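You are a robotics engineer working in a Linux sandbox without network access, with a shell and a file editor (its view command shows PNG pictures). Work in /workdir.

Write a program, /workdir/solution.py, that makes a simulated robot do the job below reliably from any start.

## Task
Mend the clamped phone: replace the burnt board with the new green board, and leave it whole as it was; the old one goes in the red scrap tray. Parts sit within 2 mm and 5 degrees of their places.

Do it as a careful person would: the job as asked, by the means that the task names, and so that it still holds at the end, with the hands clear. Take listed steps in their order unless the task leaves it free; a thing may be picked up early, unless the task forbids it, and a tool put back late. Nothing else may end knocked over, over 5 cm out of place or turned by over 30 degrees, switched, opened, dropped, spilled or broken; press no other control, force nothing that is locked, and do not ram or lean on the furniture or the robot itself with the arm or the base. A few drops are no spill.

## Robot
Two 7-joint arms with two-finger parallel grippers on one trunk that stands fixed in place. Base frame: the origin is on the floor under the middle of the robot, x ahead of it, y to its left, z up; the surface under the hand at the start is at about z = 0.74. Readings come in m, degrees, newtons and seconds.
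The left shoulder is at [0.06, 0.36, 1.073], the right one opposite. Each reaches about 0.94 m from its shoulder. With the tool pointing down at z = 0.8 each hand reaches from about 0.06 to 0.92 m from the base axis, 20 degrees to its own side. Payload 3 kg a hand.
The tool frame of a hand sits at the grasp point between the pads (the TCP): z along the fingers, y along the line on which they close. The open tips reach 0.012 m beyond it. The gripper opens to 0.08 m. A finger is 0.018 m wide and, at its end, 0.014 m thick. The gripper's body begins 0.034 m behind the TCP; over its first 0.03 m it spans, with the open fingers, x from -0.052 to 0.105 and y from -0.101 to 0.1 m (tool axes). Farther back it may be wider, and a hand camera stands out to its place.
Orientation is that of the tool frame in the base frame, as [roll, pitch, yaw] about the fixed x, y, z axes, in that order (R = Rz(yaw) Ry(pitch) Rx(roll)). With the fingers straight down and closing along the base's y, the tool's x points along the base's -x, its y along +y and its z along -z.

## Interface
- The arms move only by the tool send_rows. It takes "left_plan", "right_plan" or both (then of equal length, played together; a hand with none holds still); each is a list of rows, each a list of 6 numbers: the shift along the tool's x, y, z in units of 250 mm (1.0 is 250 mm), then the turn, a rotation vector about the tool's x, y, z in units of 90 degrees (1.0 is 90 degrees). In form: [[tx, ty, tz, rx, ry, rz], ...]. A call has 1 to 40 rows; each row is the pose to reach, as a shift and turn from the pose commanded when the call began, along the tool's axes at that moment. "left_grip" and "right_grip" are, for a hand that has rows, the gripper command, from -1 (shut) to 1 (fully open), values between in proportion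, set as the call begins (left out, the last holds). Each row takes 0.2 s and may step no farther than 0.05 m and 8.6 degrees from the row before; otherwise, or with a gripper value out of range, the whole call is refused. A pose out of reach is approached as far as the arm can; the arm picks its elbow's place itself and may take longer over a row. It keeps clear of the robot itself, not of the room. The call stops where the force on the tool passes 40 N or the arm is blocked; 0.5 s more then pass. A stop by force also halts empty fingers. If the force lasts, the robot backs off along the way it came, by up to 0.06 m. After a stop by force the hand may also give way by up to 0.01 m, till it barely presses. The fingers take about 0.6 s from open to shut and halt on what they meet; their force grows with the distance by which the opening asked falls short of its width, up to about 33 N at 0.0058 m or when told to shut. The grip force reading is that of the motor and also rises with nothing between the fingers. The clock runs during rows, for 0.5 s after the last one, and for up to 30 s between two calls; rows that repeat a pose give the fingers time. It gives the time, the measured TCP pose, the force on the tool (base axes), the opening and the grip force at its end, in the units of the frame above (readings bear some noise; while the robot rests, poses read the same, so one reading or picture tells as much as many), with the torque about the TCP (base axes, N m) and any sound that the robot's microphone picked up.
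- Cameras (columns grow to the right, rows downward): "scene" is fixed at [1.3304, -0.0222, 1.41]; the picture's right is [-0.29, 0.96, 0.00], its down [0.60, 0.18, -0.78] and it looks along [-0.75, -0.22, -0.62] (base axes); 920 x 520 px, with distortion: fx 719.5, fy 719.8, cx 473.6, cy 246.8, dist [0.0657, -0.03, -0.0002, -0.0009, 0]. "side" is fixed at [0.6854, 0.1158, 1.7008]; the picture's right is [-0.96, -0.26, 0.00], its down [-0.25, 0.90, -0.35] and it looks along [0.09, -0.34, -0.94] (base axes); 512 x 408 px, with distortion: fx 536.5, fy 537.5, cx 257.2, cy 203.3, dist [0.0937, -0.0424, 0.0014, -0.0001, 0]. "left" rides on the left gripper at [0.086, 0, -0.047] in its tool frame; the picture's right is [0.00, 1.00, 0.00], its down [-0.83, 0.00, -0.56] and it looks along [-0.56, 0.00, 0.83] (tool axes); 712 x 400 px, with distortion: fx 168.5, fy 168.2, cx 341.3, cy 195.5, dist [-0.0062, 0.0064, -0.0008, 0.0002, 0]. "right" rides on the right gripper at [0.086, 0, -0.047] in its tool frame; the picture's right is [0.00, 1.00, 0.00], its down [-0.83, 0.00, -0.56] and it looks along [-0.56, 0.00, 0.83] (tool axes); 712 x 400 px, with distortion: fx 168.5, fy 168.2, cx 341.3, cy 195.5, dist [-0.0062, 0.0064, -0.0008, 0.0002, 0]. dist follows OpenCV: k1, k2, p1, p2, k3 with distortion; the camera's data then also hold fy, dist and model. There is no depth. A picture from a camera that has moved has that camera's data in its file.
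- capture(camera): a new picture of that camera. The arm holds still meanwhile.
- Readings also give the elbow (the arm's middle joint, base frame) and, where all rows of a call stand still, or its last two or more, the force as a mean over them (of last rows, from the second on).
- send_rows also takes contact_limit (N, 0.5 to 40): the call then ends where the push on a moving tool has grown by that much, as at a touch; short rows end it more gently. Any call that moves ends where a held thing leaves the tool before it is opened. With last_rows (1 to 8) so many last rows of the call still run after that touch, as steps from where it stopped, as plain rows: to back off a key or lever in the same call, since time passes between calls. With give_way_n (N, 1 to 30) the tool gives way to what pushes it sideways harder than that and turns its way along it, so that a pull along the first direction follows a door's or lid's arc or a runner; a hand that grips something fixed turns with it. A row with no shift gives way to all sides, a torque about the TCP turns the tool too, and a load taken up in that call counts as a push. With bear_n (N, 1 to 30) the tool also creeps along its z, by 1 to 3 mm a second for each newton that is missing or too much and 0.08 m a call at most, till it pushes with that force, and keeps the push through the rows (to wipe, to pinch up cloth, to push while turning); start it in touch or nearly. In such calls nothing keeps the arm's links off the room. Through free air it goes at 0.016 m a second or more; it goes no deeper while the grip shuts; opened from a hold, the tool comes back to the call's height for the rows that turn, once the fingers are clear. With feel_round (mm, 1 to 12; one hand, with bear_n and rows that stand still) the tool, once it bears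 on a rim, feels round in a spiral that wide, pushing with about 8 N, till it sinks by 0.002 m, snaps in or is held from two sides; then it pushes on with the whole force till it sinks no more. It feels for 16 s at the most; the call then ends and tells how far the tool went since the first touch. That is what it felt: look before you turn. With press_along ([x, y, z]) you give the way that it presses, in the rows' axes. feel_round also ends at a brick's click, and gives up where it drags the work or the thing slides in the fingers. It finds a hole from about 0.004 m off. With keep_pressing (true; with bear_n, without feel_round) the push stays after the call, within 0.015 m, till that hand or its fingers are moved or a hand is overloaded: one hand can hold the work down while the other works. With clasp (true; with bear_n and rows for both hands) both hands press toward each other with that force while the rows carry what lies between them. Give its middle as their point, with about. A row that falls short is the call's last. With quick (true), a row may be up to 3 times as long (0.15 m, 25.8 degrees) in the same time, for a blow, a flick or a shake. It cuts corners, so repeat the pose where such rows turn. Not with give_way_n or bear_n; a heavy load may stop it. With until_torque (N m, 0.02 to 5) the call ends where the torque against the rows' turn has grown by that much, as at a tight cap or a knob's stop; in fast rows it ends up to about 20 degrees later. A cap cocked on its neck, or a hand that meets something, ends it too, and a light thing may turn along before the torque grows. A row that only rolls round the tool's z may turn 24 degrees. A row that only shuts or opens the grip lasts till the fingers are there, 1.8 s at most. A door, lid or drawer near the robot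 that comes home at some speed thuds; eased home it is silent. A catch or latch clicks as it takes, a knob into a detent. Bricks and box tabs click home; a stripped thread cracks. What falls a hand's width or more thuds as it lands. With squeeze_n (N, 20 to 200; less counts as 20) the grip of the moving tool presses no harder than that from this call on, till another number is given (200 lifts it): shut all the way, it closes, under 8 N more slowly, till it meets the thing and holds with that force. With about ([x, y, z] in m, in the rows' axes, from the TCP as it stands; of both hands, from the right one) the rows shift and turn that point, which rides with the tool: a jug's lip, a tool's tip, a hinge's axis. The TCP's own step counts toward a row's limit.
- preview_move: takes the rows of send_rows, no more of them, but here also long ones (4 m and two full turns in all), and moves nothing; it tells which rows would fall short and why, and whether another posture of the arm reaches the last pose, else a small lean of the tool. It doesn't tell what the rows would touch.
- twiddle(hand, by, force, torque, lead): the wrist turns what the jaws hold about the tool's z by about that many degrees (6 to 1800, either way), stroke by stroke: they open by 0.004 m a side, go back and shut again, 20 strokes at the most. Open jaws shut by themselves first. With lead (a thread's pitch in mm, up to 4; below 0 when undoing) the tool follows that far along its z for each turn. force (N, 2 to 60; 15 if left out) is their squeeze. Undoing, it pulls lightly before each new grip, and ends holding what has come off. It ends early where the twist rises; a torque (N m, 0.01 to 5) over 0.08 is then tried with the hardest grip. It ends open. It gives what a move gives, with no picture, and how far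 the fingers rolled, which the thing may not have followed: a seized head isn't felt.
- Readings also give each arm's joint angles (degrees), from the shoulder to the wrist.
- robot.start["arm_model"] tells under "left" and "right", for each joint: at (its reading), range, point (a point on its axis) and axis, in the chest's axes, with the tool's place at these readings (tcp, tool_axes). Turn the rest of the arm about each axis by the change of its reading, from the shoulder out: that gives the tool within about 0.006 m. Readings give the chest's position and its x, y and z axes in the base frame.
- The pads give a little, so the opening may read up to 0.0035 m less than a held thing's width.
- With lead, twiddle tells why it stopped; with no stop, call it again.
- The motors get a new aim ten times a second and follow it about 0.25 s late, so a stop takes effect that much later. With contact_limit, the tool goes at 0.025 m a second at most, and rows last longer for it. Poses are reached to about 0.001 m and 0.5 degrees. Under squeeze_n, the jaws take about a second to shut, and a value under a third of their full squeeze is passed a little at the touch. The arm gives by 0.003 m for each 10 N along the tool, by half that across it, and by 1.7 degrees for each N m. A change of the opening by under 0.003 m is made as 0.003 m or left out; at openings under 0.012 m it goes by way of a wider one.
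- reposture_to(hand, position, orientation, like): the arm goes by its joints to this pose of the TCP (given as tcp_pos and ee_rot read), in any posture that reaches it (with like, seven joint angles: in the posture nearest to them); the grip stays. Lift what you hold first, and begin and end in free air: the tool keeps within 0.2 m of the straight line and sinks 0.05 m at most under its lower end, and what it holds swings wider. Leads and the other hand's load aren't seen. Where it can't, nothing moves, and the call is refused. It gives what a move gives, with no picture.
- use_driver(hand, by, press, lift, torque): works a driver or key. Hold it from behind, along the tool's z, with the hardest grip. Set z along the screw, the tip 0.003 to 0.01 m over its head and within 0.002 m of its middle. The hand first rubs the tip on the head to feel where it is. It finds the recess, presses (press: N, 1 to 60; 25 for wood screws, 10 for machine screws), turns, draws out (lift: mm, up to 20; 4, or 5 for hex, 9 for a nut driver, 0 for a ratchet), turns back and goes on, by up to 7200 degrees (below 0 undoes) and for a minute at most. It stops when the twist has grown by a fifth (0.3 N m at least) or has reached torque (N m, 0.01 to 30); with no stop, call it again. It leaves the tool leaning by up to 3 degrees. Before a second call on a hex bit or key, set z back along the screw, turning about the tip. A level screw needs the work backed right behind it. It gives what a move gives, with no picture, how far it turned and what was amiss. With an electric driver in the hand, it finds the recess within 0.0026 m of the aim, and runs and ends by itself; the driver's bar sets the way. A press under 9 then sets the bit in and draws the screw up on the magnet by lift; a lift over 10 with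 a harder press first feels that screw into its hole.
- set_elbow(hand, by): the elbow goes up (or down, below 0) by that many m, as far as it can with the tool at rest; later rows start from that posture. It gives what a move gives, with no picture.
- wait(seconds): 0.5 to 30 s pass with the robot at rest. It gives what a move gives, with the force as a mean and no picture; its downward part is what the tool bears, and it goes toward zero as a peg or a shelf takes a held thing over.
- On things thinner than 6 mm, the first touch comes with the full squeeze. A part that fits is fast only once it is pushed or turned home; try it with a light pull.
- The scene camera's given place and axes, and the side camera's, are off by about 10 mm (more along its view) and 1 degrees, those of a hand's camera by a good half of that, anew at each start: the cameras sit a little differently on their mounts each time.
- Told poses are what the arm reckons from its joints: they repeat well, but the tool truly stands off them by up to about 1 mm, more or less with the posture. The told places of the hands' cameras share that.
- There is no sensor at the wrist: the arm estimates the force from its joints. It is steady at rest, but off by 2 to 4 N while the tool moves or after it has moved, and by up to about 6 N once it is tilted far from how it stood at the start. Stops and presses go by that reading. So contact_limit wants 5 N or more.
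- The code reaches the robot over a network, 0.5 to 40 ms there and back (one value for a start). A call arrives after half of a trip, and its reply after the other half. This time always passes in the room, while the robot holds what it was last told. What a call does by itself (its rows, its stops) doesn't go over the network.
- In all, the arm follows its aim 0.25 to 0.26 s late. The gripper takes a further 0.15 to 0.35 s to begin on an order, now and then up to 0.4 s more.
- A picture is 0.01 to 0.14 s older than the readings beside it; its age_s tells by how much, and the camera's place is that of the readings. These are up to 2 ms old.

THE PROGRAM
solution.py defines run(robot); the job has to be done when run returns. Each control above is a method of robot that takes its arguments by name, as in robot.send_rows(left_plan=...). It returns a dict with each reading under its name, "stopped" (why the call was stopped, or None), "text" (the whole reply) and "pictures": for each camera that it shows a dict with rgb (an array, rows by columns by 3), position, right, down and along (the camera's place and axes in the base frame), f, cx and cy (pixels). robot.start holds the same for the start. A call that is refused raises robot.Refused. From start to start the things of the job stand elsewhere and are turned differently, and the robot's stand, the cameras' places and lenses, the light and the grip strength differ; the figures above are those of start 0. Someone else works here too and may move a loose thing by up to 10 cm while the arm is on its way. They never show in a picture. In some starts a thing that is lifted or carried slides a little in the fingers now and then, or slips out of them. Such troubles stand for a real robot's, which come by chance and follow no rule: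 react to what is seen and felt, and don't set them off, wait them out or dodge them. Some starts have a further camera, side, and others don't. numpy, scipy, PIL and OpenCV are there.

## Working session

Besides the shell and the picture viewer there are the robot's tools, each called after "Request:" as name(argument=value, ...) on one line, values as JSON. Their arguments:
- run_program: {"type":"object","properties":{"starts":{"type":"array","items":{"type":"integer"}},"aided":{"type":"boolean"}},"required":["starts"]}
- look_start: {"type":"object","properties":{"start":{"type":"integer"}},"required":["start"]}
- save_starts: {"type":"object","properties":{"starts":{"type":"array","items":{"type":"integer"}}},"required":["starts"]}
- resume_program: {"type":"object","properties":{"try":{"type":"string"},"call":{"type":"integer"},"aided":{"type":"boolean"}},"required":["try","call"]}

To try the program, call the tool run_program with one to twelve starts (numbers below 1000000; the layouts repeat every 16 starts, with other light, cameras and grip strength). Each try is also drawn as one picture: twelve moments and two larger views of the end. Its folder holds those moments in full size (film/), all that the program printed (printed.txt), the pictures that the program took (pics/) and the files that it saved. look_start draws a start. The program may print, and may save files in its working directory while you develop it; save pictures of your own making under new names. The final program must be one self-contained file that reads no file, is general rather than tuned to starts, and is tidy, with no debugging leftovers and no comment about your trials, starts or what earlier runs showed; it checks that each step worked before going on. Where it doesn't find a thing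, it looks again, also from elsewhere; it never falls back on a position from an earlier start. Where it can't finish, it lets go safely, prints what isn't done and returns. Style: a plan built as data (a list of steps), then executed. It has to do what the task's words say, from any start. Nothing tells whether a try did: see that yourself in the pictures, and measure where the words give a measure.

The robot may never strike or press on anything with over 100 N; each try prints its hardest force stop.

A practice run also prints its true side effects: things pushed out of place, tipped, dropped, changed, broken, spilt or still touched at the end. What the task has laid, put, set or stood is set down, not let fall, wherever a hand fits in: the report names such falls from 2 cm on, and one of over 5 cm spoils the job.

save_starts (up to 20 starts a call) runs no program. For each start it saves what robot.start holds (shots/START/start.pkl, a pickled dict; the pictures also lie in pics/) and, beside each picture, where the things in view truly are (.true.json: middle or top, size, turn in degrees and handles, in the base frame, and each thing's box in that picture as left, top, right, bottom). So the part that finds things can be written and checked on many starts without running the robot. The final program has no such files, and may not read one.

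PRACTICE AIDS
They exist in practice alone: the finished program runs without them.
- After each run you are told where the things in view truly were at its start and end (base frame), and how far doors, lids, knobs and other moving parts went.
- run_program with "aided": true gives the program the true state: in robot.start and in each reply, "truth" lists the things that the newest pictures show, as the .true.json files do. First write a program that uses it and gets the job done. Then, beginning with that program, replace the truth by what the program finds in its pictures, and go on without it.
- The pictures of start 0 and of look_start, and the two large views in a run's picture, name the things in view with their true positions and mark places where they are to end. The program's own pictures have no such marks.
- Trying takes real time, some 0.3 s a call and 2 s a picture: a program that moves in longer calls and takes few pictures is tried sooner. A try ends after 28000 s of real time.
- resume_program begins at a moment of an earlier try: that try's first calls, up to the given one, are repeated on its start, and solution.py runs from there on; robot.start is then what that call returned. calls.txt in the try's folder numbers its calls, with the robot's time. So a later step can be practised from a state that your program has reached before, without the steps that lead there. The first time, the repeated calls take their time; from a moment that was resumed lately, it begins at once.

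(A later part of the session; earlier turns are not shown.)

View /workdir/m_scene_a.png

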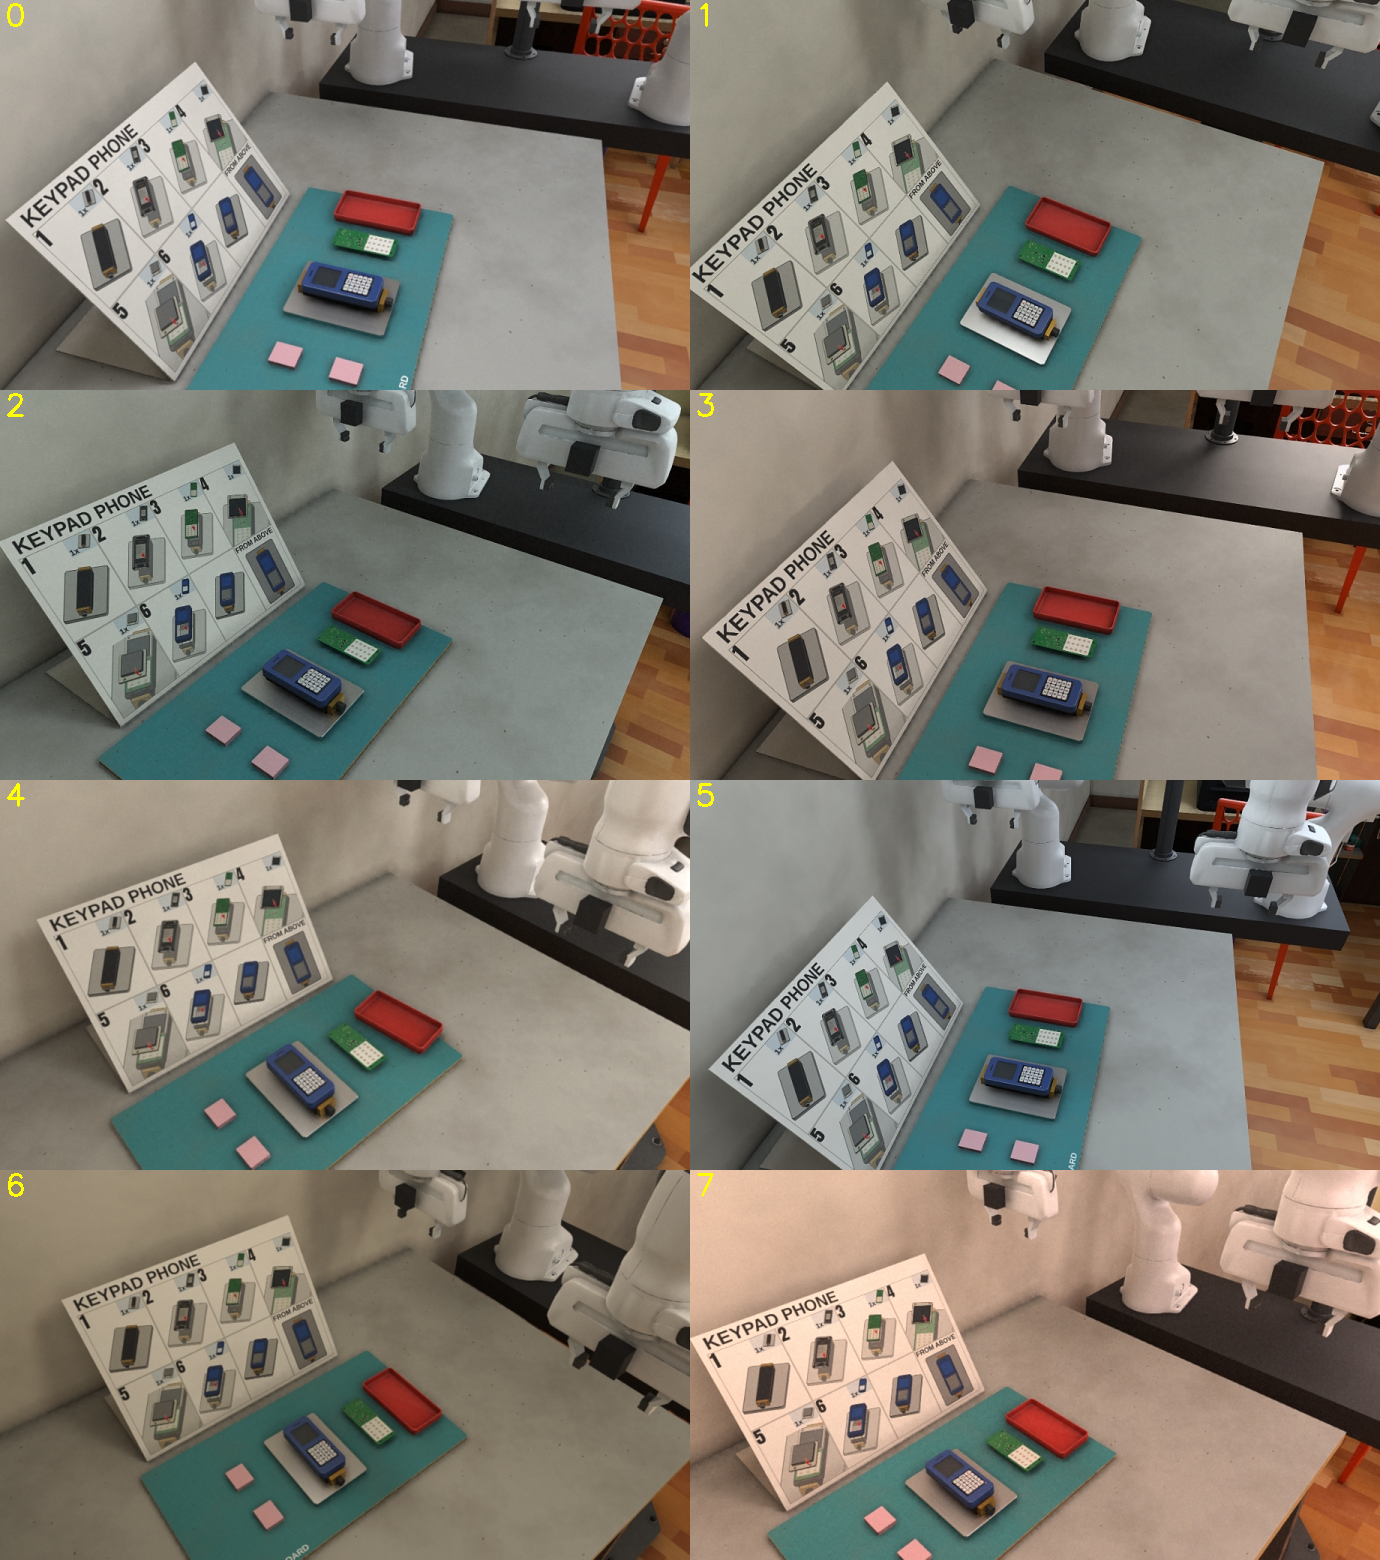

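View /workdir/z1.png

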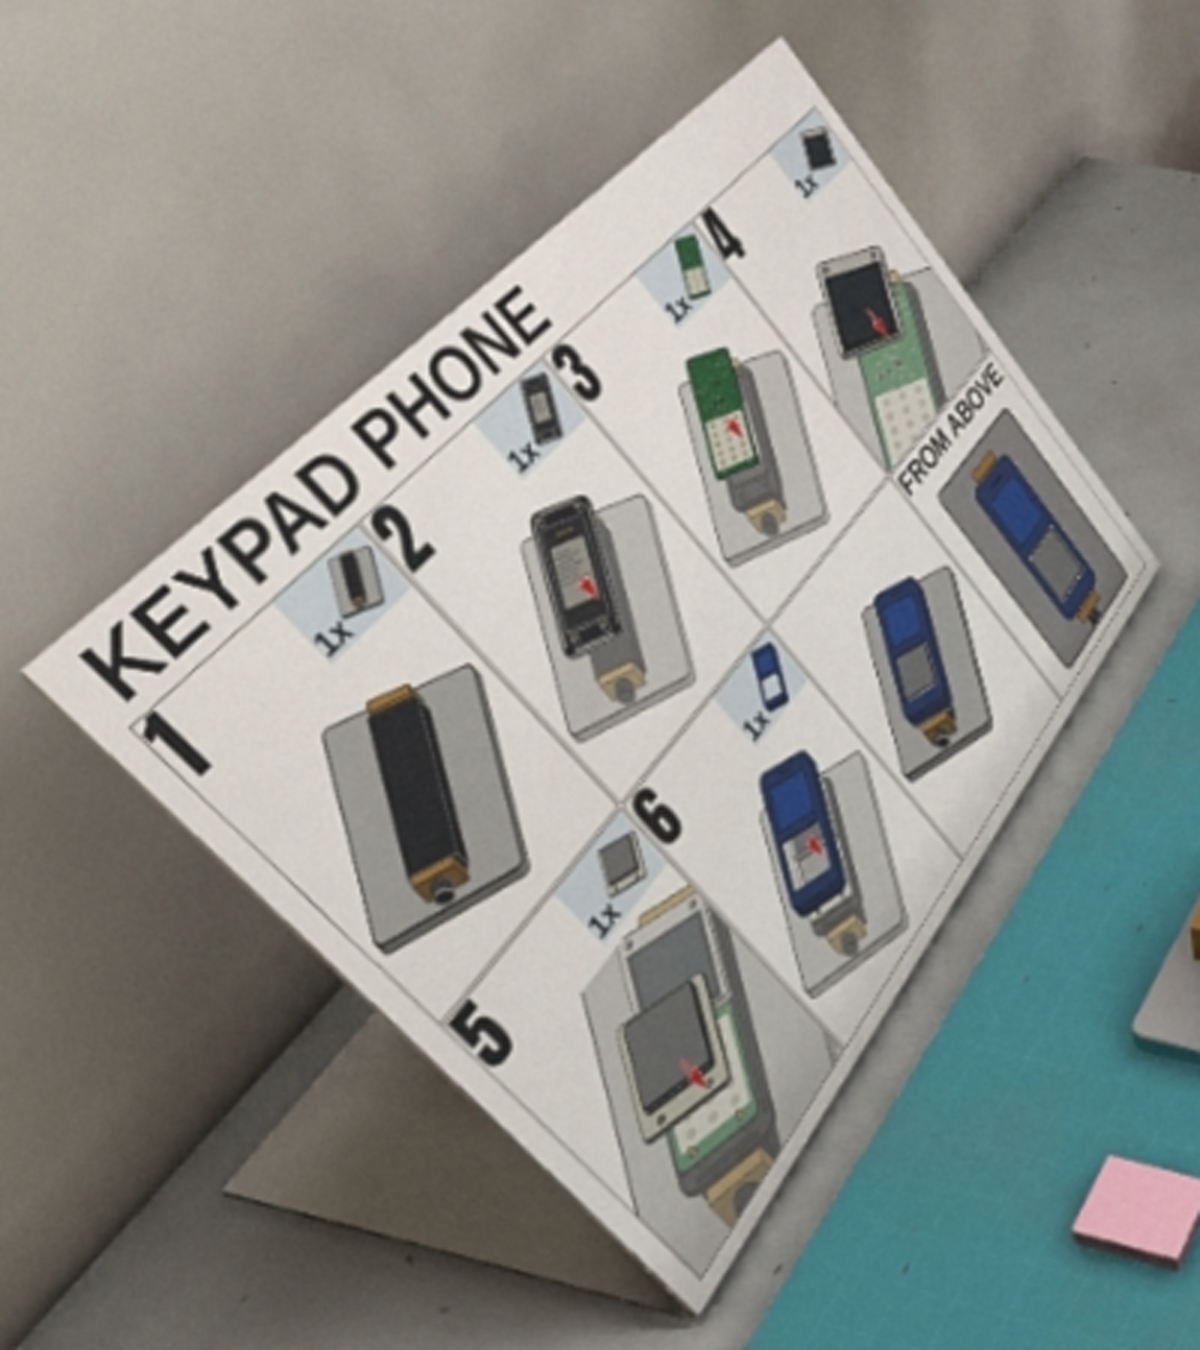

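View /workdir/z2.png

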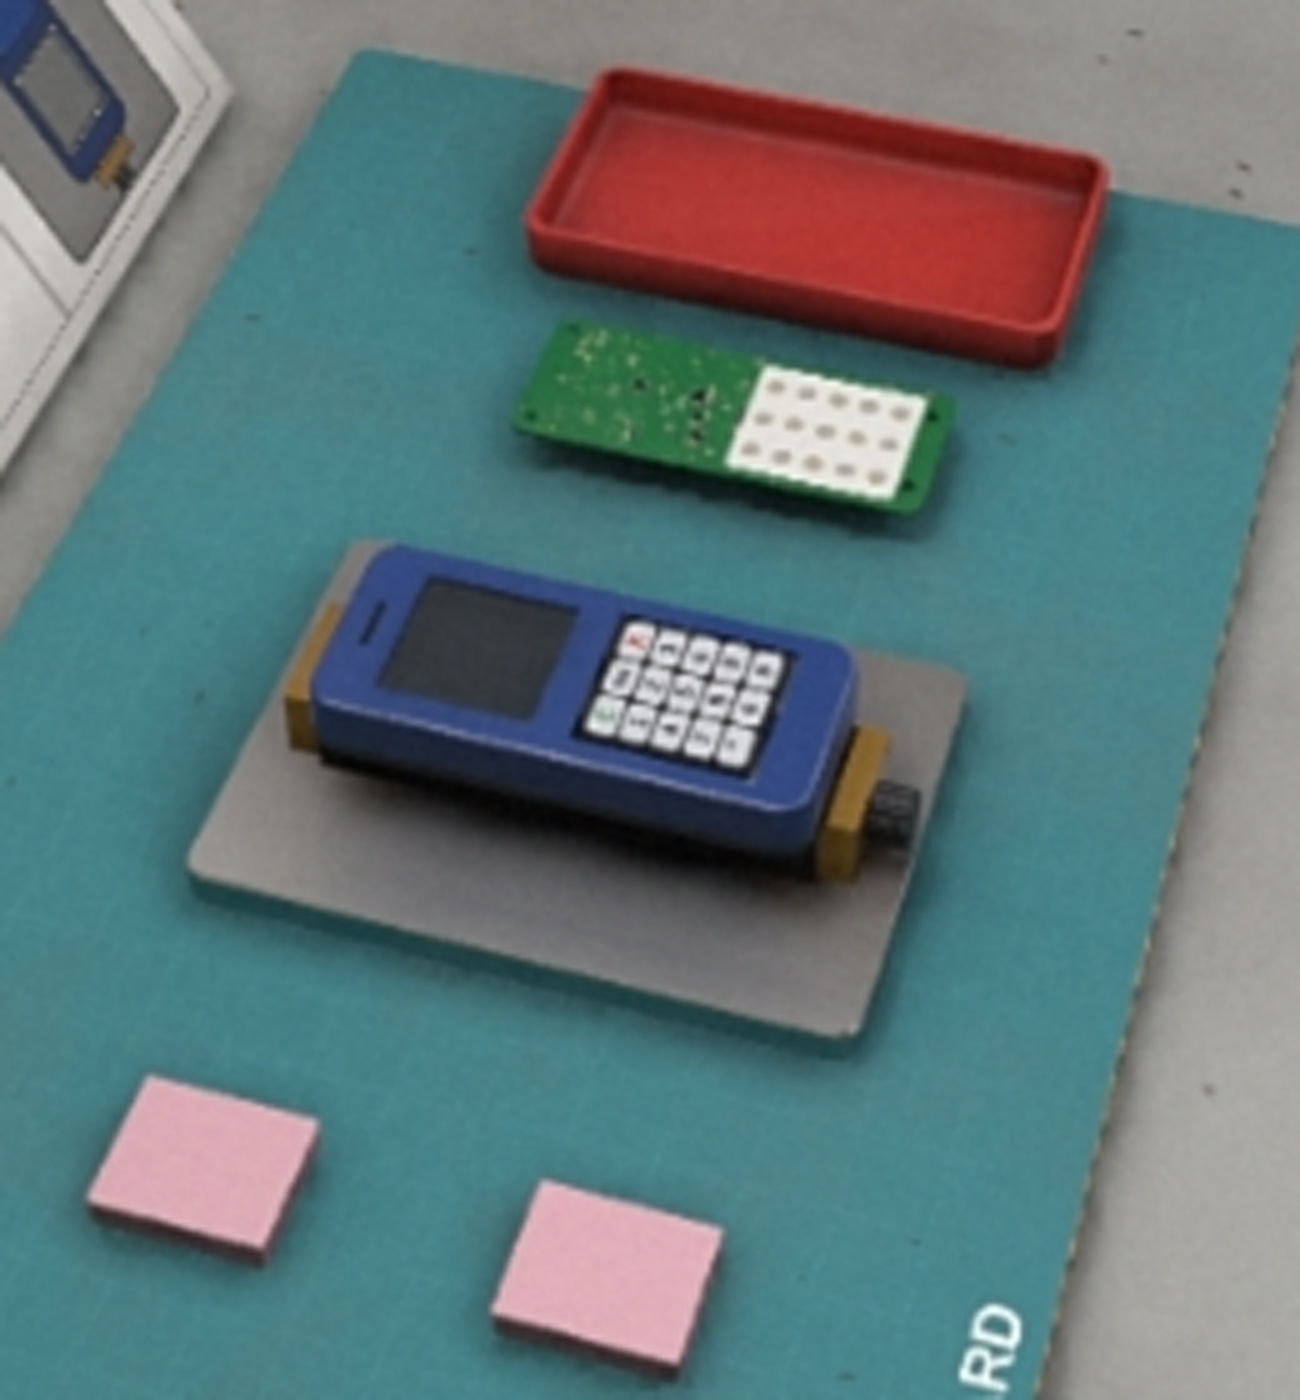

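```bash
cd /workdir; mkdir -p dev; cat > dev/lib0.py <<'E'
import math, pickle, time, os
import numpy as np, cv2
from scipy.spatial.transform import Rotation as Rot

def rpy(a): return Rot.from_euler('xyz', a, degrees=True).as_matrix()
def down(yaw, lean=0.0, side=0.0):
    """tool down; yaw = heading of tool x in base; lean about tool y"""
    return Rot.from_euler('z', yaw, degrees=True).as_matrix() @ np.diag([1.,-1,-1]) @ Rot.from_euler('yx', [lean, side], degrees=True).as_matrix()
class Arm:
    def __init__(s, robot, hand='right'):
        s.r=robot; s.h=hand; s.last=robot.start; s.log=[]
    @property
    def p(s): return np.array(s.last[s.h+'_tcp_pos'])
    @property
    def R(s): return rpy(s.last[s.h+'_ee_rot'])
    @property
    def F(s): return np.array(s.last[s.h+'_contact_force'])
    @property
    def w(s): return s.last[s.h+'_gripper_width']
    def show(s,tag=''):
        l=s.last;h=s.h
        print(tag,'t',l['time'],'p',l[h+'_tcp_pos'],l[h+'_ee_rot'],'F',l[h+'_contact_force'],'T',l[h+'_torque'],'w',l[h+'_gripper_width'],l[h+'_finger_force'],'q',l[h+'_joint angles'],'stop',l['stopped'], {k:v for k,v in l.items() if 'sound' in k})
    def rows(s,p,R,step=0.03,turn=7,hold=0):
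        R=s.R if R is None else R
        d=s.R.T@(np.array(p)-s.p); rv=Rot.from_matrix(s.R.T@R).as_rotvec(degrees=True)
        n=max(1,math.ceil(np.linalg.norm(d)/step),math.ceil(np.linalg.norm(rv)/turn)); n=min(n,40-hold)
        rows=[list(map(float,np.r_[d/0.25,rv/90]*(i+1)/n)) for i in range(n)]
        return rows+[rows[-1]]*hold
    def go(s,p,R=None,step=0.03,hold=0,grip=None,tag='go',**kw):
        a={s.h+'_plan':s.rows(p,R,step,hold=hold)}
        if grip is not None: a[s.h+'_grip']=grip/0.04-1
        s.last=s.r.send_rows(**a,**kw); s.show(tag); return s.last
    def grip(s,w,n=1,**kw):
        s.last=s.r.send_rows(**{s.h+'_plan':[[0]*6]*n,s.h+'_grip':w/0.04-1},**kw); s.show('grip'); return s.last
    def cap(s,name,cam=None):
        cam=cam or s.h
        r=s.r.capture(camera=cam)
        d=dict(r['pictures'][cam]); d['tcp']=s.p; d['R']=s.R; d['w']=s.w; d['truth']=r.get('truth'); d['text']=r['text']
        pickle.dump(d,open(name+'.pkl','wb')); cv2.imwrite(name+'.png',d['rgb'][:,:,::-1])
        return r
E
cat > dev/e1.py <<'E'
def run(robot):
    a=Arm(robot)
    print(os.getcwd(), os.listdir('.'))
    r=a.go([0.70,-0.203,0.92],down(90)); print(r['text'], r.keys(), r['pictures'].keys())
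    r=a.cap('a0'); print(r['text'], r.keys()); print(r.get('truth'))
    a.go([0.836,-0.203,0.90],down(90)); a.cap('a1')
    a.go([0.836,-0.203,0.85],down(90)); a.cap('a2')
    a.go([0.836,-0.203,0.82],down(90)); a.cap('a3')
    a.go([0.836,-0.175,0.82],down(90)); a.cap('a4')
    a.go([0.836,-0.25,0.82],down(90)); a.cap('a5')
    a.go([0.836,-0.28,0.84],down(90,-20)); a.cap('a6')
    a.go([0.714,-0.25,0.84],down(90)); 
    a.go([0.714,-0.25,0.80],down(90)); a.cap('a7')
    a.go([0.714,-0.203,0.79],down(90)); a.cap('a8')
    a.go([0.714,-0.203,0.86],down(90)); 
    for p in ([0.86,-0.2,0.8],[0.88,-0.2,0.8],[0.96,-0.23,0.78]):
        print(p, robot.preview_move(right_plan=a.rows(p,down(90)))['text'])
E
cat dev/lib0.py dev/e1.py > solution.py
```

```text
(no output)
```

Request:
run_program(starts=[0], aided=true)

```text
start 0: the program ran to its end; ended at 15 s after 23 calls; force stops 0; side effects: none; picture: runs/002_start0/film.png
truly, at the start (base frame, m): new green board middle [0.714, -0.203, 0.758], turned 180.0 degrees; small screen middle [0.836, -0.231, 0.787], turned -180.0 degrees; keypad middle [0.836, -0.176, 0.789], turned 180.0 degrees; rear shell middle [0.836, -0.203, 0.781], turned -180.0 degrees; front cover middle [0.836, -0.203, 0.785], turned -180.0 degrees; scrap top [0.631, -0.203, 0.752], turned 180.0 degrees; red scrap tray middle [0.631, -0.203, 0.757], turned 180.0 degrees; repair leaflet middle [0.825, -0.48, 0.873], turned -179.0 degrees
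truly, at the end (base frame, m): new green board middle [0.714, -0.203, 0.758], turned 180.0 degrees; small screen middle [0.836, -0.231, 0.787], turned -180.0 degrees; keypad middle [0.836, -0.176, 0.789], turned 180.0 degrees; rear shell middle [0.836, -0.203, 0.781], turned -180.0 degrees; front cover middle [0.836, -0.203, 0.785], turned -180.0 degrees; scrap top [0.631, -0.203, 0.752], turned 180.0 degrees; red scrap tray middle [0.631, -0.203, 0.757], turned 180.0 degrees; phone vice middle [0.836, -0.203, 0.762], turned -180.0 degrees; repair job board middle [0.836, -0.213, 0.748], turned 180.0 degrees; repair leaflet middle [0.825, -0.48, 0.873], turned -179.0 degrees
ze': [0.5, 0.29, 0.016], 'yaw': 180.0, 'tilt': 0, 'foot_top_z': [0.74, 0.756]}, {'name': 'repair leaflet', 'centre': [0.825, -0.48, 0.873], 'size': [0.42, 0.193, 0.265], 'yaw': -179.0, 'tilt': 0, 'foot_top_z': [0.74, 1.005]}]
go t 4.8 p [0.8357, -0.2026, 0.901] [-179.9, 0.0, 90.1] F [-1.9, 2.1, -1.4] T [-0.18, -0.13, 0.07] w 0.08 0.1 q [9.7, 60.0, 3.6, 49.7, -3.3, 70.5, 102.5] stop None {}
go t 5.8 p [0.8367, -0.2037, 0.85] [-180.0, 0.0, 90.1] F [-1.0, 2.4, -0.7] T [-0.26, -0.06, 0.17] w 0.08 0.1 q [9.8, 63.9, 3.2, 50.3, -3.2, 65.9, 102.4] stop None {}
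go t 6.7 p [0.8364, -0.2034, 0.8189] [-180.0, 0.1, 90.1] F [-0.7, 1.0, -0.4] T [-0.17, 0.04, 0.03] w 0.08 0.0 q [9.9, 67.0, 3.0, 49.2, -3.1, 63.9, 102.4] stop None {}
go t 7.6 p [0.8355, -0.1748, 0.82] [-179.9, 0.0, 89.6] F [-0.8, 1.0, -1.3] T [-0.16, -0.01, -0.02] w 0.08 0.1 q [12.1, 69.6, 3.0, 44.2, -3.0, 66.4, 104.7] stop None {}
go t 8.7 p [0.8371, -0.2498, 0.8208] [180.0, -0.1, 90.2] F [-1.7, 1.3, -1.2] T [-0.16, -0.12, 0.36] w 0.08 0.0 q [6.7, 63.9, 2.4, 54.6, -2.4, 61.6, 98.8] stop None {}
go t 9.9 p [0.8351, -0.2805, 0.8395] [179.8, 19.9, 90.0] F [-1.2, 0.4, -0.9] T [-0.05, -0.05, 0.11] w 0.08 0.1 q [14.3, 64.3, -8.1, 52.1, -13.3, 67.9, 106.0] stop None {}
go t 11.4 p [0.7137, -0.2492, 0.8401] [179.8, 0.2, 89.9] F [-1.8, 0.6, -1.0] T [-0.08, -0.16, 0.04] w 0.08 0.1 q [5.9, 37.0, 4.1, 100.9, -4.1, 42.1, 102.3] stop None {}
go t 12.4 p [0.7141, -0.2497, 0.7995] [180.0, 0.1, 89.9] F [-1.6, -1.1, -0.5] T [0.16, 0.04, 0.27] w 0.08 0.0 q [6.2, 41.6, 3.6, 99.9, -4.1, 38.7, 102.3] stop None {}
go t 13.4 p [0.7144, -0.2036, 0.7912] [-179.9, -0.2, 89.8] F [-0.4, 0.1, -1.5] T [-0.11, 0.01, 0.26] w 0.08 0.1 q [9.9, 43.9, 3.8, 97.0, -3.8, 39.2, 105.8] stop None {}
go t 14.5 p [0.7136, -0.2029, 0.859] [179.9, 0.1, 90.4] F [-0.6, 0.0, -1.5] T [-0.13, -0.02, 0.14] w 0.08 0.0 q [10.2, 36.4, 3.8, 98.6, -3.4, 45.0, 105.3] stop None {}
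[0.86, -0.2, 0.8] right hand would fall short: row 6 (row 6: the arm is stretched; short by 0.013 m and 0.0 degrees; no clear posture reaches the last pose from here; it does with the tool turned by [21.0, -21.0, 0.0] degrees about the base axes)
[0.88, -0.2, 0.8] right hand would fall short: row 5, 6 (row 5: the arm is stretched; short by 0.004 m and 0.0 degrees; no clear posture reaches the last pose from here)
[0.96, -0.23, 0.78] right hand would fall short: row 6, 7, 8, 9 (row 6: the arm is stretched; short by 0.027 m and 0.0 degrees; no clear posture reaches the last pose from here)
```

```bash
cd /workdir; ls runs/002_start0 runs/002_start0/pics; head -c 3500 runs/002_start0/printed.txt; cat runs/002_start0/calls.txt | head; cat > dev/mont.py <<'E'
import sys, cv2, numpy as np
# mont.py out cols scale x0 y0 x1 y1 files...
out=sys.argv[1]; cols=int(sys.argv[2]); sc=float(sys.argv[3]); x0,y0,x1,y1=map(int,sys.argv[4:8])
ims=[]
for f in sys.argv[8:]:
    im=cv2.imread(f)[y0:y1,x0:x1]
    im=cv2.resize(im,None,fx=sc,fy=sc,interpolation=cv2.INTER_CUBIC if sc>1 else cv2.INTER_AREA)
    cv2.putText(im,f.split('/')[-1][:-4],(5,20),0,0.6,(0,255,255),2); ims.append(im)
while len(ims)%cols: ims.append(np.zeros_like(ims[0]))
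cv2.imwrite(out,np.vstack([np.hstack(ims[i:i+cols]) for i in range(0,len(ims),cols)]))
E
python3 dev/mont.py v.png 2 1 0 0 712 400 runs/002_start0/a[0-8].png
```

```text
runs/002_start0:
a0.pkl
a0.png
a1.pkl
a1.png
a2.pkl
a2.png
a3.pkl
a3.png
a4.pkl
a4.png
a5.pkl
a5.png
a6.pkl
a6.png
a7.pkl
a7.png
a8.pkl
a8.png
calls.txt
film
film.png
pics
printed.txt
solution.py

runs/002_start0/pics:
000_left.json
000_left.png
000_right.json
000_right.png
000_scene.json
000_scene.png
000_side.json
000_side.png
002_right.json
002_right.png
004_right.json
004_right.png
007_right.json
007_right.png
009_right.json
009_right.png
011_right.json
011_right.png
013_right.json
013_right.png
015_right.json
015_right.png
019_right.json
019_right.png
021_right.json
021_right.png
/workdir/runs/002_start0 ['.link', 'solution.py', 'printed.txt', 'pics']
go t 3.3 p [0.6997, -0.203, 0.9195] [-180.0, 0.0, 89.9] F [-1.8, 0.1, -1.1] T [-0.17, -0.18, 0.14] w 0.08 0.0 q [8.9, 28.7, 5.5, 101.5, -3.5, 49.9, 106.1] stop None {}
time: 3.3
left_tcp_pos: [0.4068, 0.0548, 1.0588]
left_ee_rot: [-179.9, 0.0, -180.0]
left_contact_force: [-0.8, 0.5, -1.8]
left_torque: [-0.08, 0.02, 0.14]
left_gripper_width: 0.08
left_finger_force: 0.1
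left_joint angles: [31.5, -14.1, 9.4, 135.9, 2.7, 57.9, 39.2]
left_elbow: [0.055, 0.347, 1.399]
right_tcp_pos: [0.6997, -0.203, 0.9195]
right_ee_rot: [-180.0, 0.0, 89.9]
right_contact_force: [-1.8, 0.1, -1.1]
right_torque: [-0.17, -0.18, 0.14]
right_gripper_width: 0.08
right_finger_force: 0.0
right_joint angles: [8.9, 28.7, 5.5, 101.5, -3.5, 49.9, 106.1]
right_elbow: [0.2801, -0.3179, 1.3109]
right joints allow a turn about the tool's z of: [20.0, -340.0]
chest position: [0.0001, 0.0002, 1.073]
chest axes: [[1.0, 0.0002, -0.0001], [-0.0002, 1.0, 0.0], [0.0001, 0.0, 1.0]] dict_keys(['stopped', 'text', 'time', 'left_tcp_pos', 'left_ee_rot', 'left_contact_force', 'left_torque', 'left_gripper_width', 'left_finger_force', 'left_joint angles', 'left_elbow', 'right_tcp_pos', 'right_ee_rot', 'right_contact_force', 'right_torque', 'right_gripper_width', 'right_finger_force', 'right_joint angles', 'right_elbow', "right joints allow a turn about the tool's z of", 'chest position', 'chest axes', 'truth', 'pictures']) dict_keys([])
taken dict_keys(['stopped', 'text', 'taken', 'truth', 'pictures'])
[{'name': 'new green board', 'centre': [0.714, -0.203, 0.758], 'size': [0.044, 0.11, 0.003], 'yaw': 180.0, 'tilt': 0, 'foot_top_z': [0.756, 0.759]}, {'name': 'small screen', 'centre': [0.836, -0.231, 0.787], 'size': [0.046, 0.053, 0.004], 'yaw': -180.0, 'tilt': 0, 'foot_top_z': [0.785, 0.789]}, {'name': 'keypad', 'centre': [0.836, -0.176, 0.789], 'size': [0.046, 0.054, 0.007], 'yaw': 180.0, 'tilt': 0, 'foot_top_z': [0.785, 0.792]}, {'name': 'rear shell', 'centre': [0.836, -0.203, 0.781], 'size': [0.052, 0.12, 0.015], 'yaw': -180.0, 'tilt': 0, 'foot_top_z': [0.774, 0.789]}, {'name': 'front cover', 'centre': [0.836, -0.203, 0.785], 'size': [0.052, 0.12, 0.013], 'yaw': -180.0, 'tilt': 0, 'foot_top_z':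 [0.778, 0.791]}, {'name': 'scrap', 'top': [0.631, -0.203, 0.752], 'size': [0.07, 0.144], 'yaw': 180.0}, {'name': 'red scrap tray', 'centre': [0.631, -0.203, 0.757], 'size': [0.076, 0.15, 0.018], 'yaw': 180.0, 'tilt': 0, 'foot_top_z': [0.748, 0.766]}, {'name': 'phone vice', 'centre': [0.836, -0.203, 0.762], 'size': [0.11, 0.16, 0.029], 'yaw': -180.0, 'tilt': 0, 'foot_top_z': [0.748, 0.777]}, {'name': 'repair job board', 'centre': [0.836, -0.213, 0.748], 'size': [0.5, 0.29, 0.016], 'yaw': 180.0, 'tilt': 0, 'foot_top_z': [0.74, 0.756]}, {'name': 'repair leaflet', 'centre': [0.825, -0.48, 0.873], 'size': [0.42, 0.193, 0.265], 'yaw': -179.0, 'tilt': 0, 'foot_top_z': [0.74, 1.005]}]
go t 4.8 p [0.8357, -0.2026, 0.901] [-179.9, 0.0, 90.1] F [-1.9, 2.1, -1.4] T [-0.18, -0.13, 0.07] w 0.08 0.1 q [9.7, 60.0, 3.6, 49.7, -3.3, 70.5, 102.5] stop None {}
go t 5.8 p [0.8367, -0.2037, 0.85] [-180.0, 0.0, 90.1] F [-1.0, 2.4, -0.7] T [-0.26, -0.06, 0.17] w 0.08 0.1 q [9.8, 63.9, 3.2, 50.3, -3.2, 65.9, 102.4] stop None {}
go t 6.7 p [0.8364, -0.2034, 0.8189] [-180.0, 0.1, 90.1] F [-0.7, 1.0, -0.4] T [-0.17, 0.04, 0.03] w 0.08 0.0 q [9.9, 67.0, 3.0, 49.2, -3.1, 63.9, 102.4] stop None {}
go t 7.6 p [0.8355, -0.1748, 0.82] [-179.9, 0.0, 89.6] F [-01 3.3 s send_rows
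2 3.3 s capture
3 4.8 s send_rows
4 4.8 s capture
5 5.8 s send_rows
6 5.8 s capture
7 6.7 s send_rows
8 6.7 s capture
9 7.6 s send_rows
10 7.6 s capture
```

View /workdir/v.png

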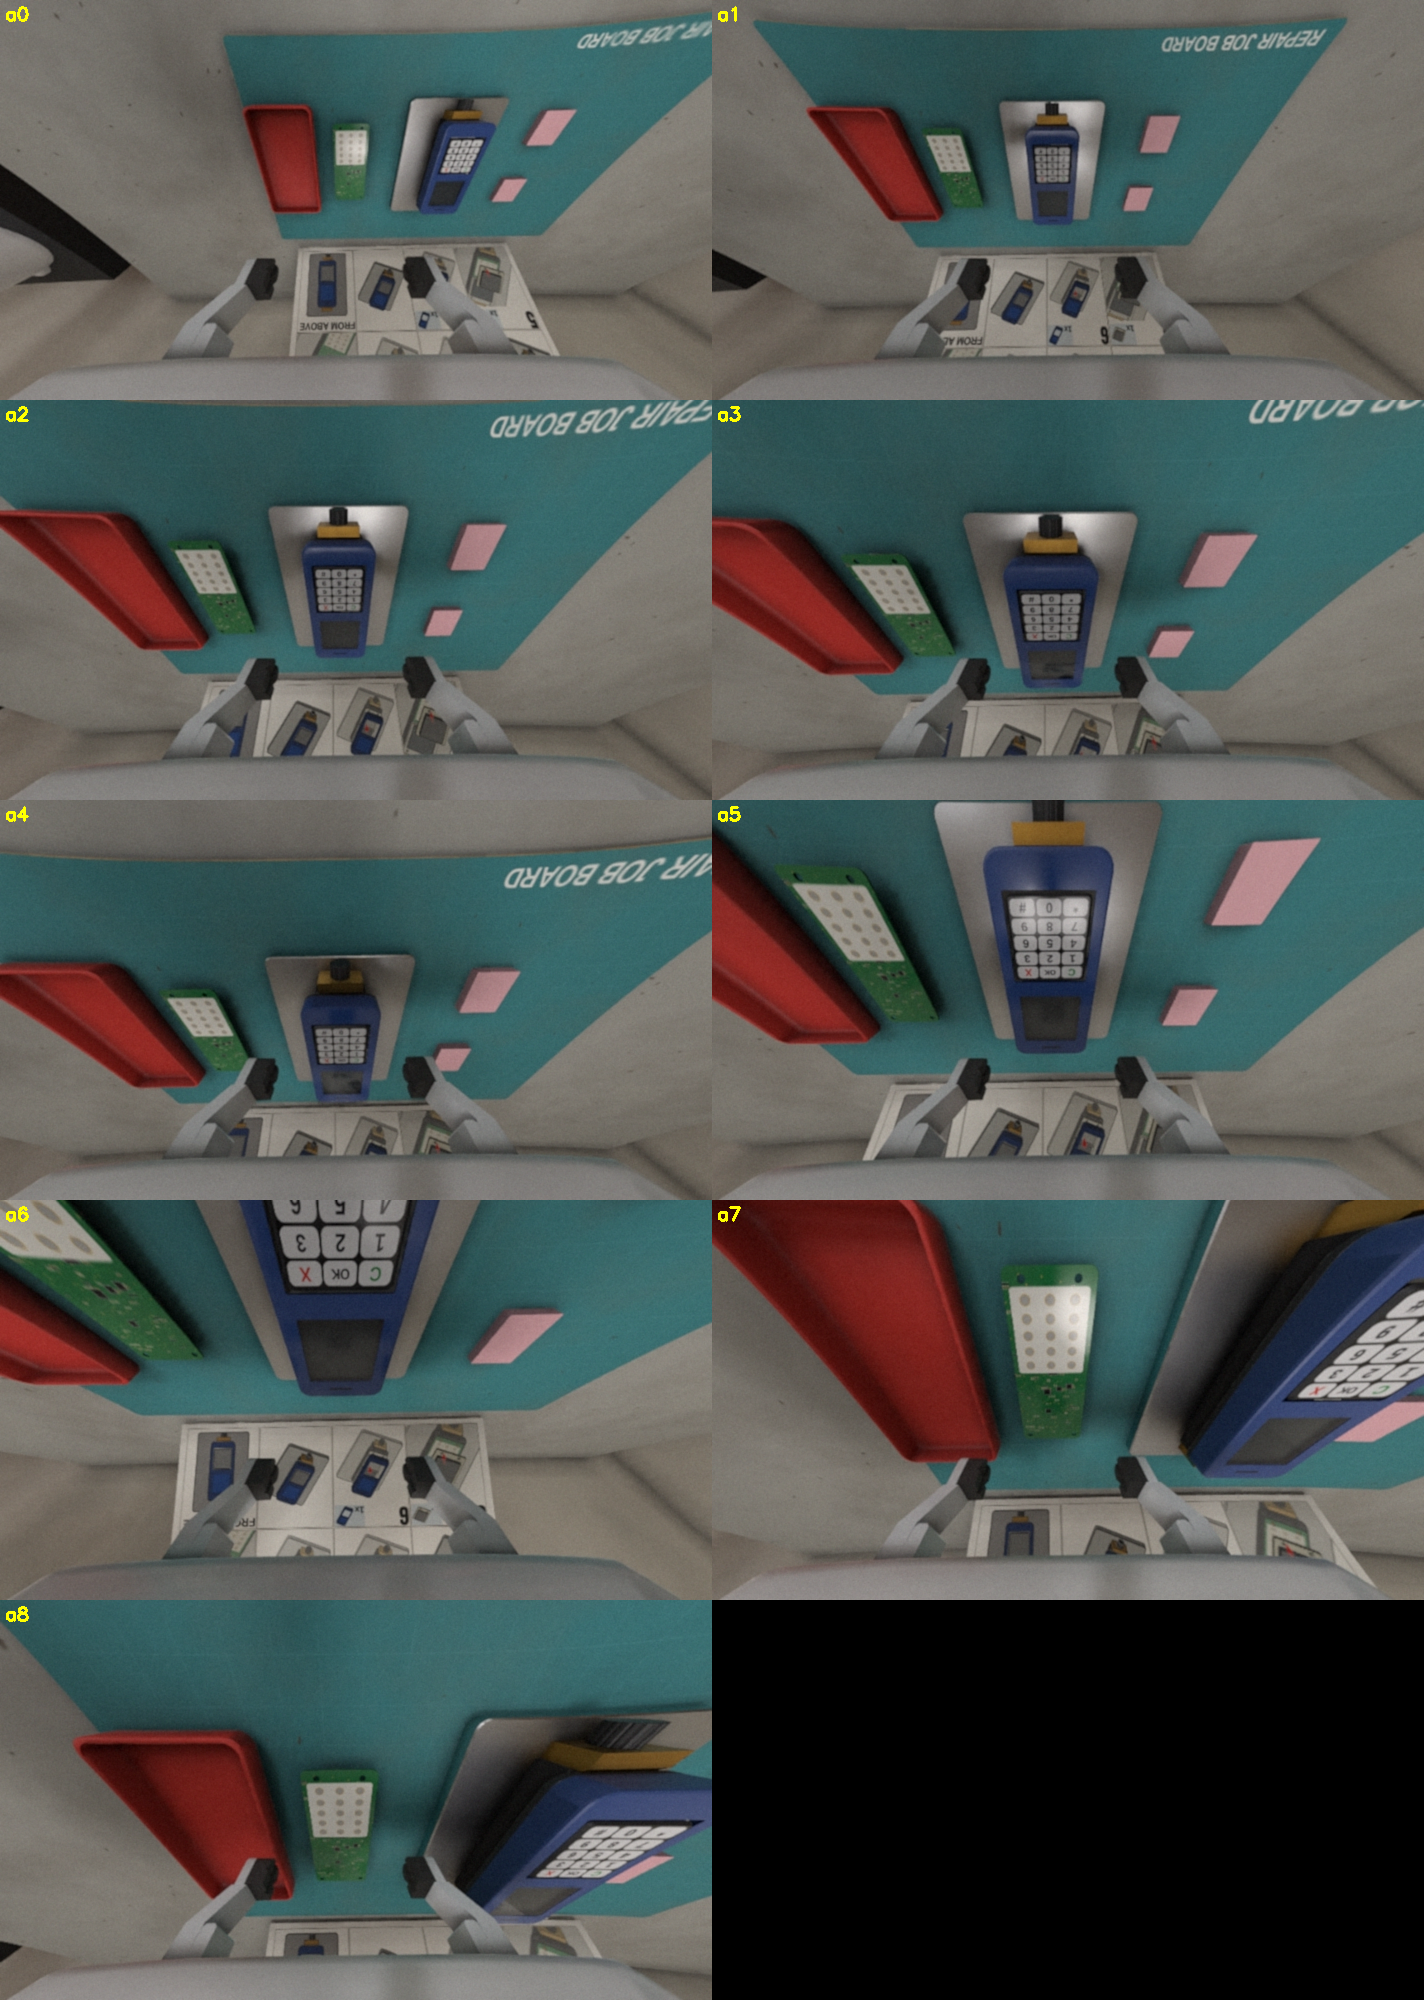

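```bash
cd /workdir; cat >> dev/lib0.py <<'E'
def tr(r,names=None):
    for t in r.get('truth') or []:
        if t['name'] in ('repair leaflet','repair job board','phone vice','scrap','red scrap tray','rear shell'): continue
        if names and not any(n in t['name'] for n in names): continue
        print('   T',t['name'],t.get('centre'),t.get('size'),t.get('yaw'),t.get('tilt'),t.get('foot_top_z'))
def fine(a,p,R=None,n=3,**kw):
    R=a.R if R is None else R
    a.go(p,R,**kw)
    for i in range(n):
        if np.linalg.norm(a.p-p)<0.00025: break
        a.go(p,R,tag='  fix')
E
cat > dev/e2.py <<'E'
def run(robot):
    a=Arm(robot); D=down(90)
    a.go([0.70,-0.203,0.92],D)
    a.go([0.836,-0.203,0.83],D,grip=0.066)
    fine(a,[0.836,-0.203,0.7925],D,step=0.01); a.cap('b0')
    a.grip(0.0); a.cap('b1')
    p=a.p
    for i in range(1,9):
        r=a.go(a.p+[0,0,0.002],D,hold=2,tag='pull'); print([l for l in r['text'].split('\n') if not l.startswith(('left','right','chest','time'))])
    r=a.cap('b2'); tr(r)
    a.go([0.836,-0.203,0.86],D); tr(a.cap('b3'))
    a.go([0.52,-0.203,0.86],D)
    a.go([0.52,-0.203,0.77],D); tr(a.cap('b4'))
    a.go([0.52,-0.203,0.75],D,contact_limit=6); tr(a.cap('b5'))
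    a.grip(0.066)
    a.go([0.52,-0.203,0.86],D); tr(a.cap('b6'))
    a.go([0.836,-0.203,0.86],D)
    a.go([0.836,-0.25,0.82],D); tr(a.cap('b7'))
    a.go([0.836,-0.26,0.83],down(90,-20)); a.cap('b8')
    a.go([0.836,-0.29,0.81],D); a.cap('b9'); a.cap('bs','scene')
E
cat dev/lib0.py dev/e2.py > solution.py
```

```text
(no output)
```

Request:
run_program(starts=[0], aided=true)

```text
start 0: the program ran to its end; ended at 33 s after 34 calls; force stops 0; side effects: none; picture: runs/003_start0/film.png
truly, at the start (base frame, m): new green board middle [0.714, -0.203, 0.758], turned 180.0 degrees; small screen middle [0.836, -0.231, 0.787], turned -180.0 degrees; keypad middle [0.836, -0.176, 0.789], turned 180.0 degrees; rear shell middle [0.836, -0.203, 0.781], turned -180.0 degrees; front cover middle [0.836, -0.203, 0.785], turned -180.0 degrees; scrap top [0.631, -0.203, 0.752], turned 180.0 degrees; red scrap tray middle [0.631, -0.203, 0.757], turned 180.0 degrees; repair leaflet middle [0.825, -0.48, 0.873], turned -179.0 degrees
truly, at the end (base frame, m): new green board middle [0.714, -0.203, 0.758], turned -180.0 degrees; small screen middle [0.836, -0.231, 0.787], turned -180.0 degrees; keypad middle [0.836, -0.175, 0.789], turned -180.0 degrees; rear shell middle [0.836, -0.203, 0.781], turned -180.0 degrees; front cover middle [0.52, -0.203, 0.747], turned -180.0 degrees; burnt board middle [0.836, -0.203, 0.784], turned 180.0 degrees; scrap top [0.631, -0.203, 0.752], turned -180.0 degrees; repair job board middle [0.836, -0.213, 0.748], turned -180.0 degrees; phone vice middle [0.836, -0.203, 0.762], turned -180.0 degrees; repair leaflet middle [0.825, -0.48, 0.873], turned -179.0 degrees; red scrap tray middle [0.631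, -0.203, 0.757], turned -180.0 degrees
 [-179.9, 0.1, 90.0] F [-0.1, -1.0, -0.4] T [0.17, -0.07, -0.02] w 0.0511 32.9 q [22.6, 28.3, -2.9, 137.2, 4.9, 14.8, 105.3] stop stopped in row 1 (right hand): the force on the tool changed by as much as was asked; the commanded pose now lies on the row's line, as far along as the tool got {}
   T new green board [0.714, -0.203, 0.758] [0.044, 0.11, 0.003] -180.0 0 [0.756, 0.759]
   T small screen [0.836, -0.231, 0.787] [0.046, 0.053, 0.004] -180.0 0 [0.785, 0.789]
   T keypad [0.836, -0.175, 0.789] [0.046, 0.054, 0.007] -180.0 0 [0.785, 0.792]
   T front cover [0.52, -0.203, 0.747] [0.052, 0.12, 0.013] -180.0 0 [0.74, 0.753]
grip t 25.4 p [0.52, -0.203, 0.7545] [-179.9, 0.1, 90.0] F [-0.3, -1.1, -0.4] T [0.17, -0.09, -0.02] w 0.066 0.0 q [22.6, 28.3, -2.9, 137.2, 4.9, 14.8, 105.3] stop None {}
go t 26.7 p [0.5195, -0.2033, 0.8597] [179.9, 0.0, 90.2] F [-1.4, 1.2, -1.4] T [-0.14, -0.11, 0.1] w 0.066 0.1 q [27.7, 11.5, -8.5, 140.5, 3.5, 28.1, 106.2] stop None {}
   T new green board [0.714, -0.203, 0.758] [0.044, 0.11, 0.003] -180.0 0 [0.756, 0.759]
   T small screen [0.836, -0.231, 0.787] [0.046, 0.053, 0.004] -180.0 0 [0.785, 0.789]
   T keypad [0.836, -0.175, 0.789] [0.046, 0.054, 0.007] -180.0 0 [0.785, 0.792]
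   T front cover [0.52, -0.203, 0.747] [0.052, 0.12, 0.013] -180.0 0 [0.74, 0.753]
   T burnt board [0.836, -0.203, 0.784] [0.044, 0.11, 0.003] 180.0 0 [0.782, 0.785]
go t 29.4 p [0.8356, -0.2034, 0.861] [-179.9, 0.1, 90.2] F [-0.6, 0.6, 0.0] T [-0.04, 0.03, 0.07] w 0.066 0.0 q [15.3, 63.1, -7.7, 50.4, 7.4, 67.1, 98.7] stop None {}
go t 30.5 p [0.8361, -0.2492, 0.8194] [179.9, 0.0, 89.8] F [-2.7, 1.3, 0.5] T [-0.08, -0.01, 0.23] w 0.066 0.1 q [12.4, 63.8, -7.9, 55.3, 8.1, 61.2, 95.3] stop None {}
   T new green board [0.714, -0.203, 0.758] [0.044, 0.11, 0.003] -180.0 0 [0.756, 0.759]
   T small screen [0.836, -0.231, 0.787] [0.046, 0.053, 0.004] -180.0 0 [0.785, 0.789]
   T keypad [0.836, -0.175, 0.789] [0.046, 0.054, 0.007] -180.0 0 [0.785, 0.792]
   T front cover [0.52, -0.203, 0.747] [0.052, 0.12, 0.013] -180.0 0 [0.74, 0.753]
   T burnt board [0.836, -0.203, 0.784] [0.044, 0.11, 0.003] 180.0 0 [0.782, 0.785]
go t 31.8 p [0.8365, -0.2604, 0.8295] [-179.9, 19.7, 90.0] F [-1.4, 0.4, -1.0] T [0.1, -0.23, 0.07] w 0.066 0.1 q [19.8, 68.9, -17.7, 46.6, -2.9, 69.9, 103.7] stop None {}
go t 32.9 p [0.8355, -0.2895, 0.8104] [-180.0, 0.0, 90.2] F [-1.2, 0.5, -2.2] T [-0.06, 0.01, -0.1] w 0.066 0.2 q [9.8, 63.2, -7.9, 58.0, 8.2, 59.3, 91.8] stop None {}
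```

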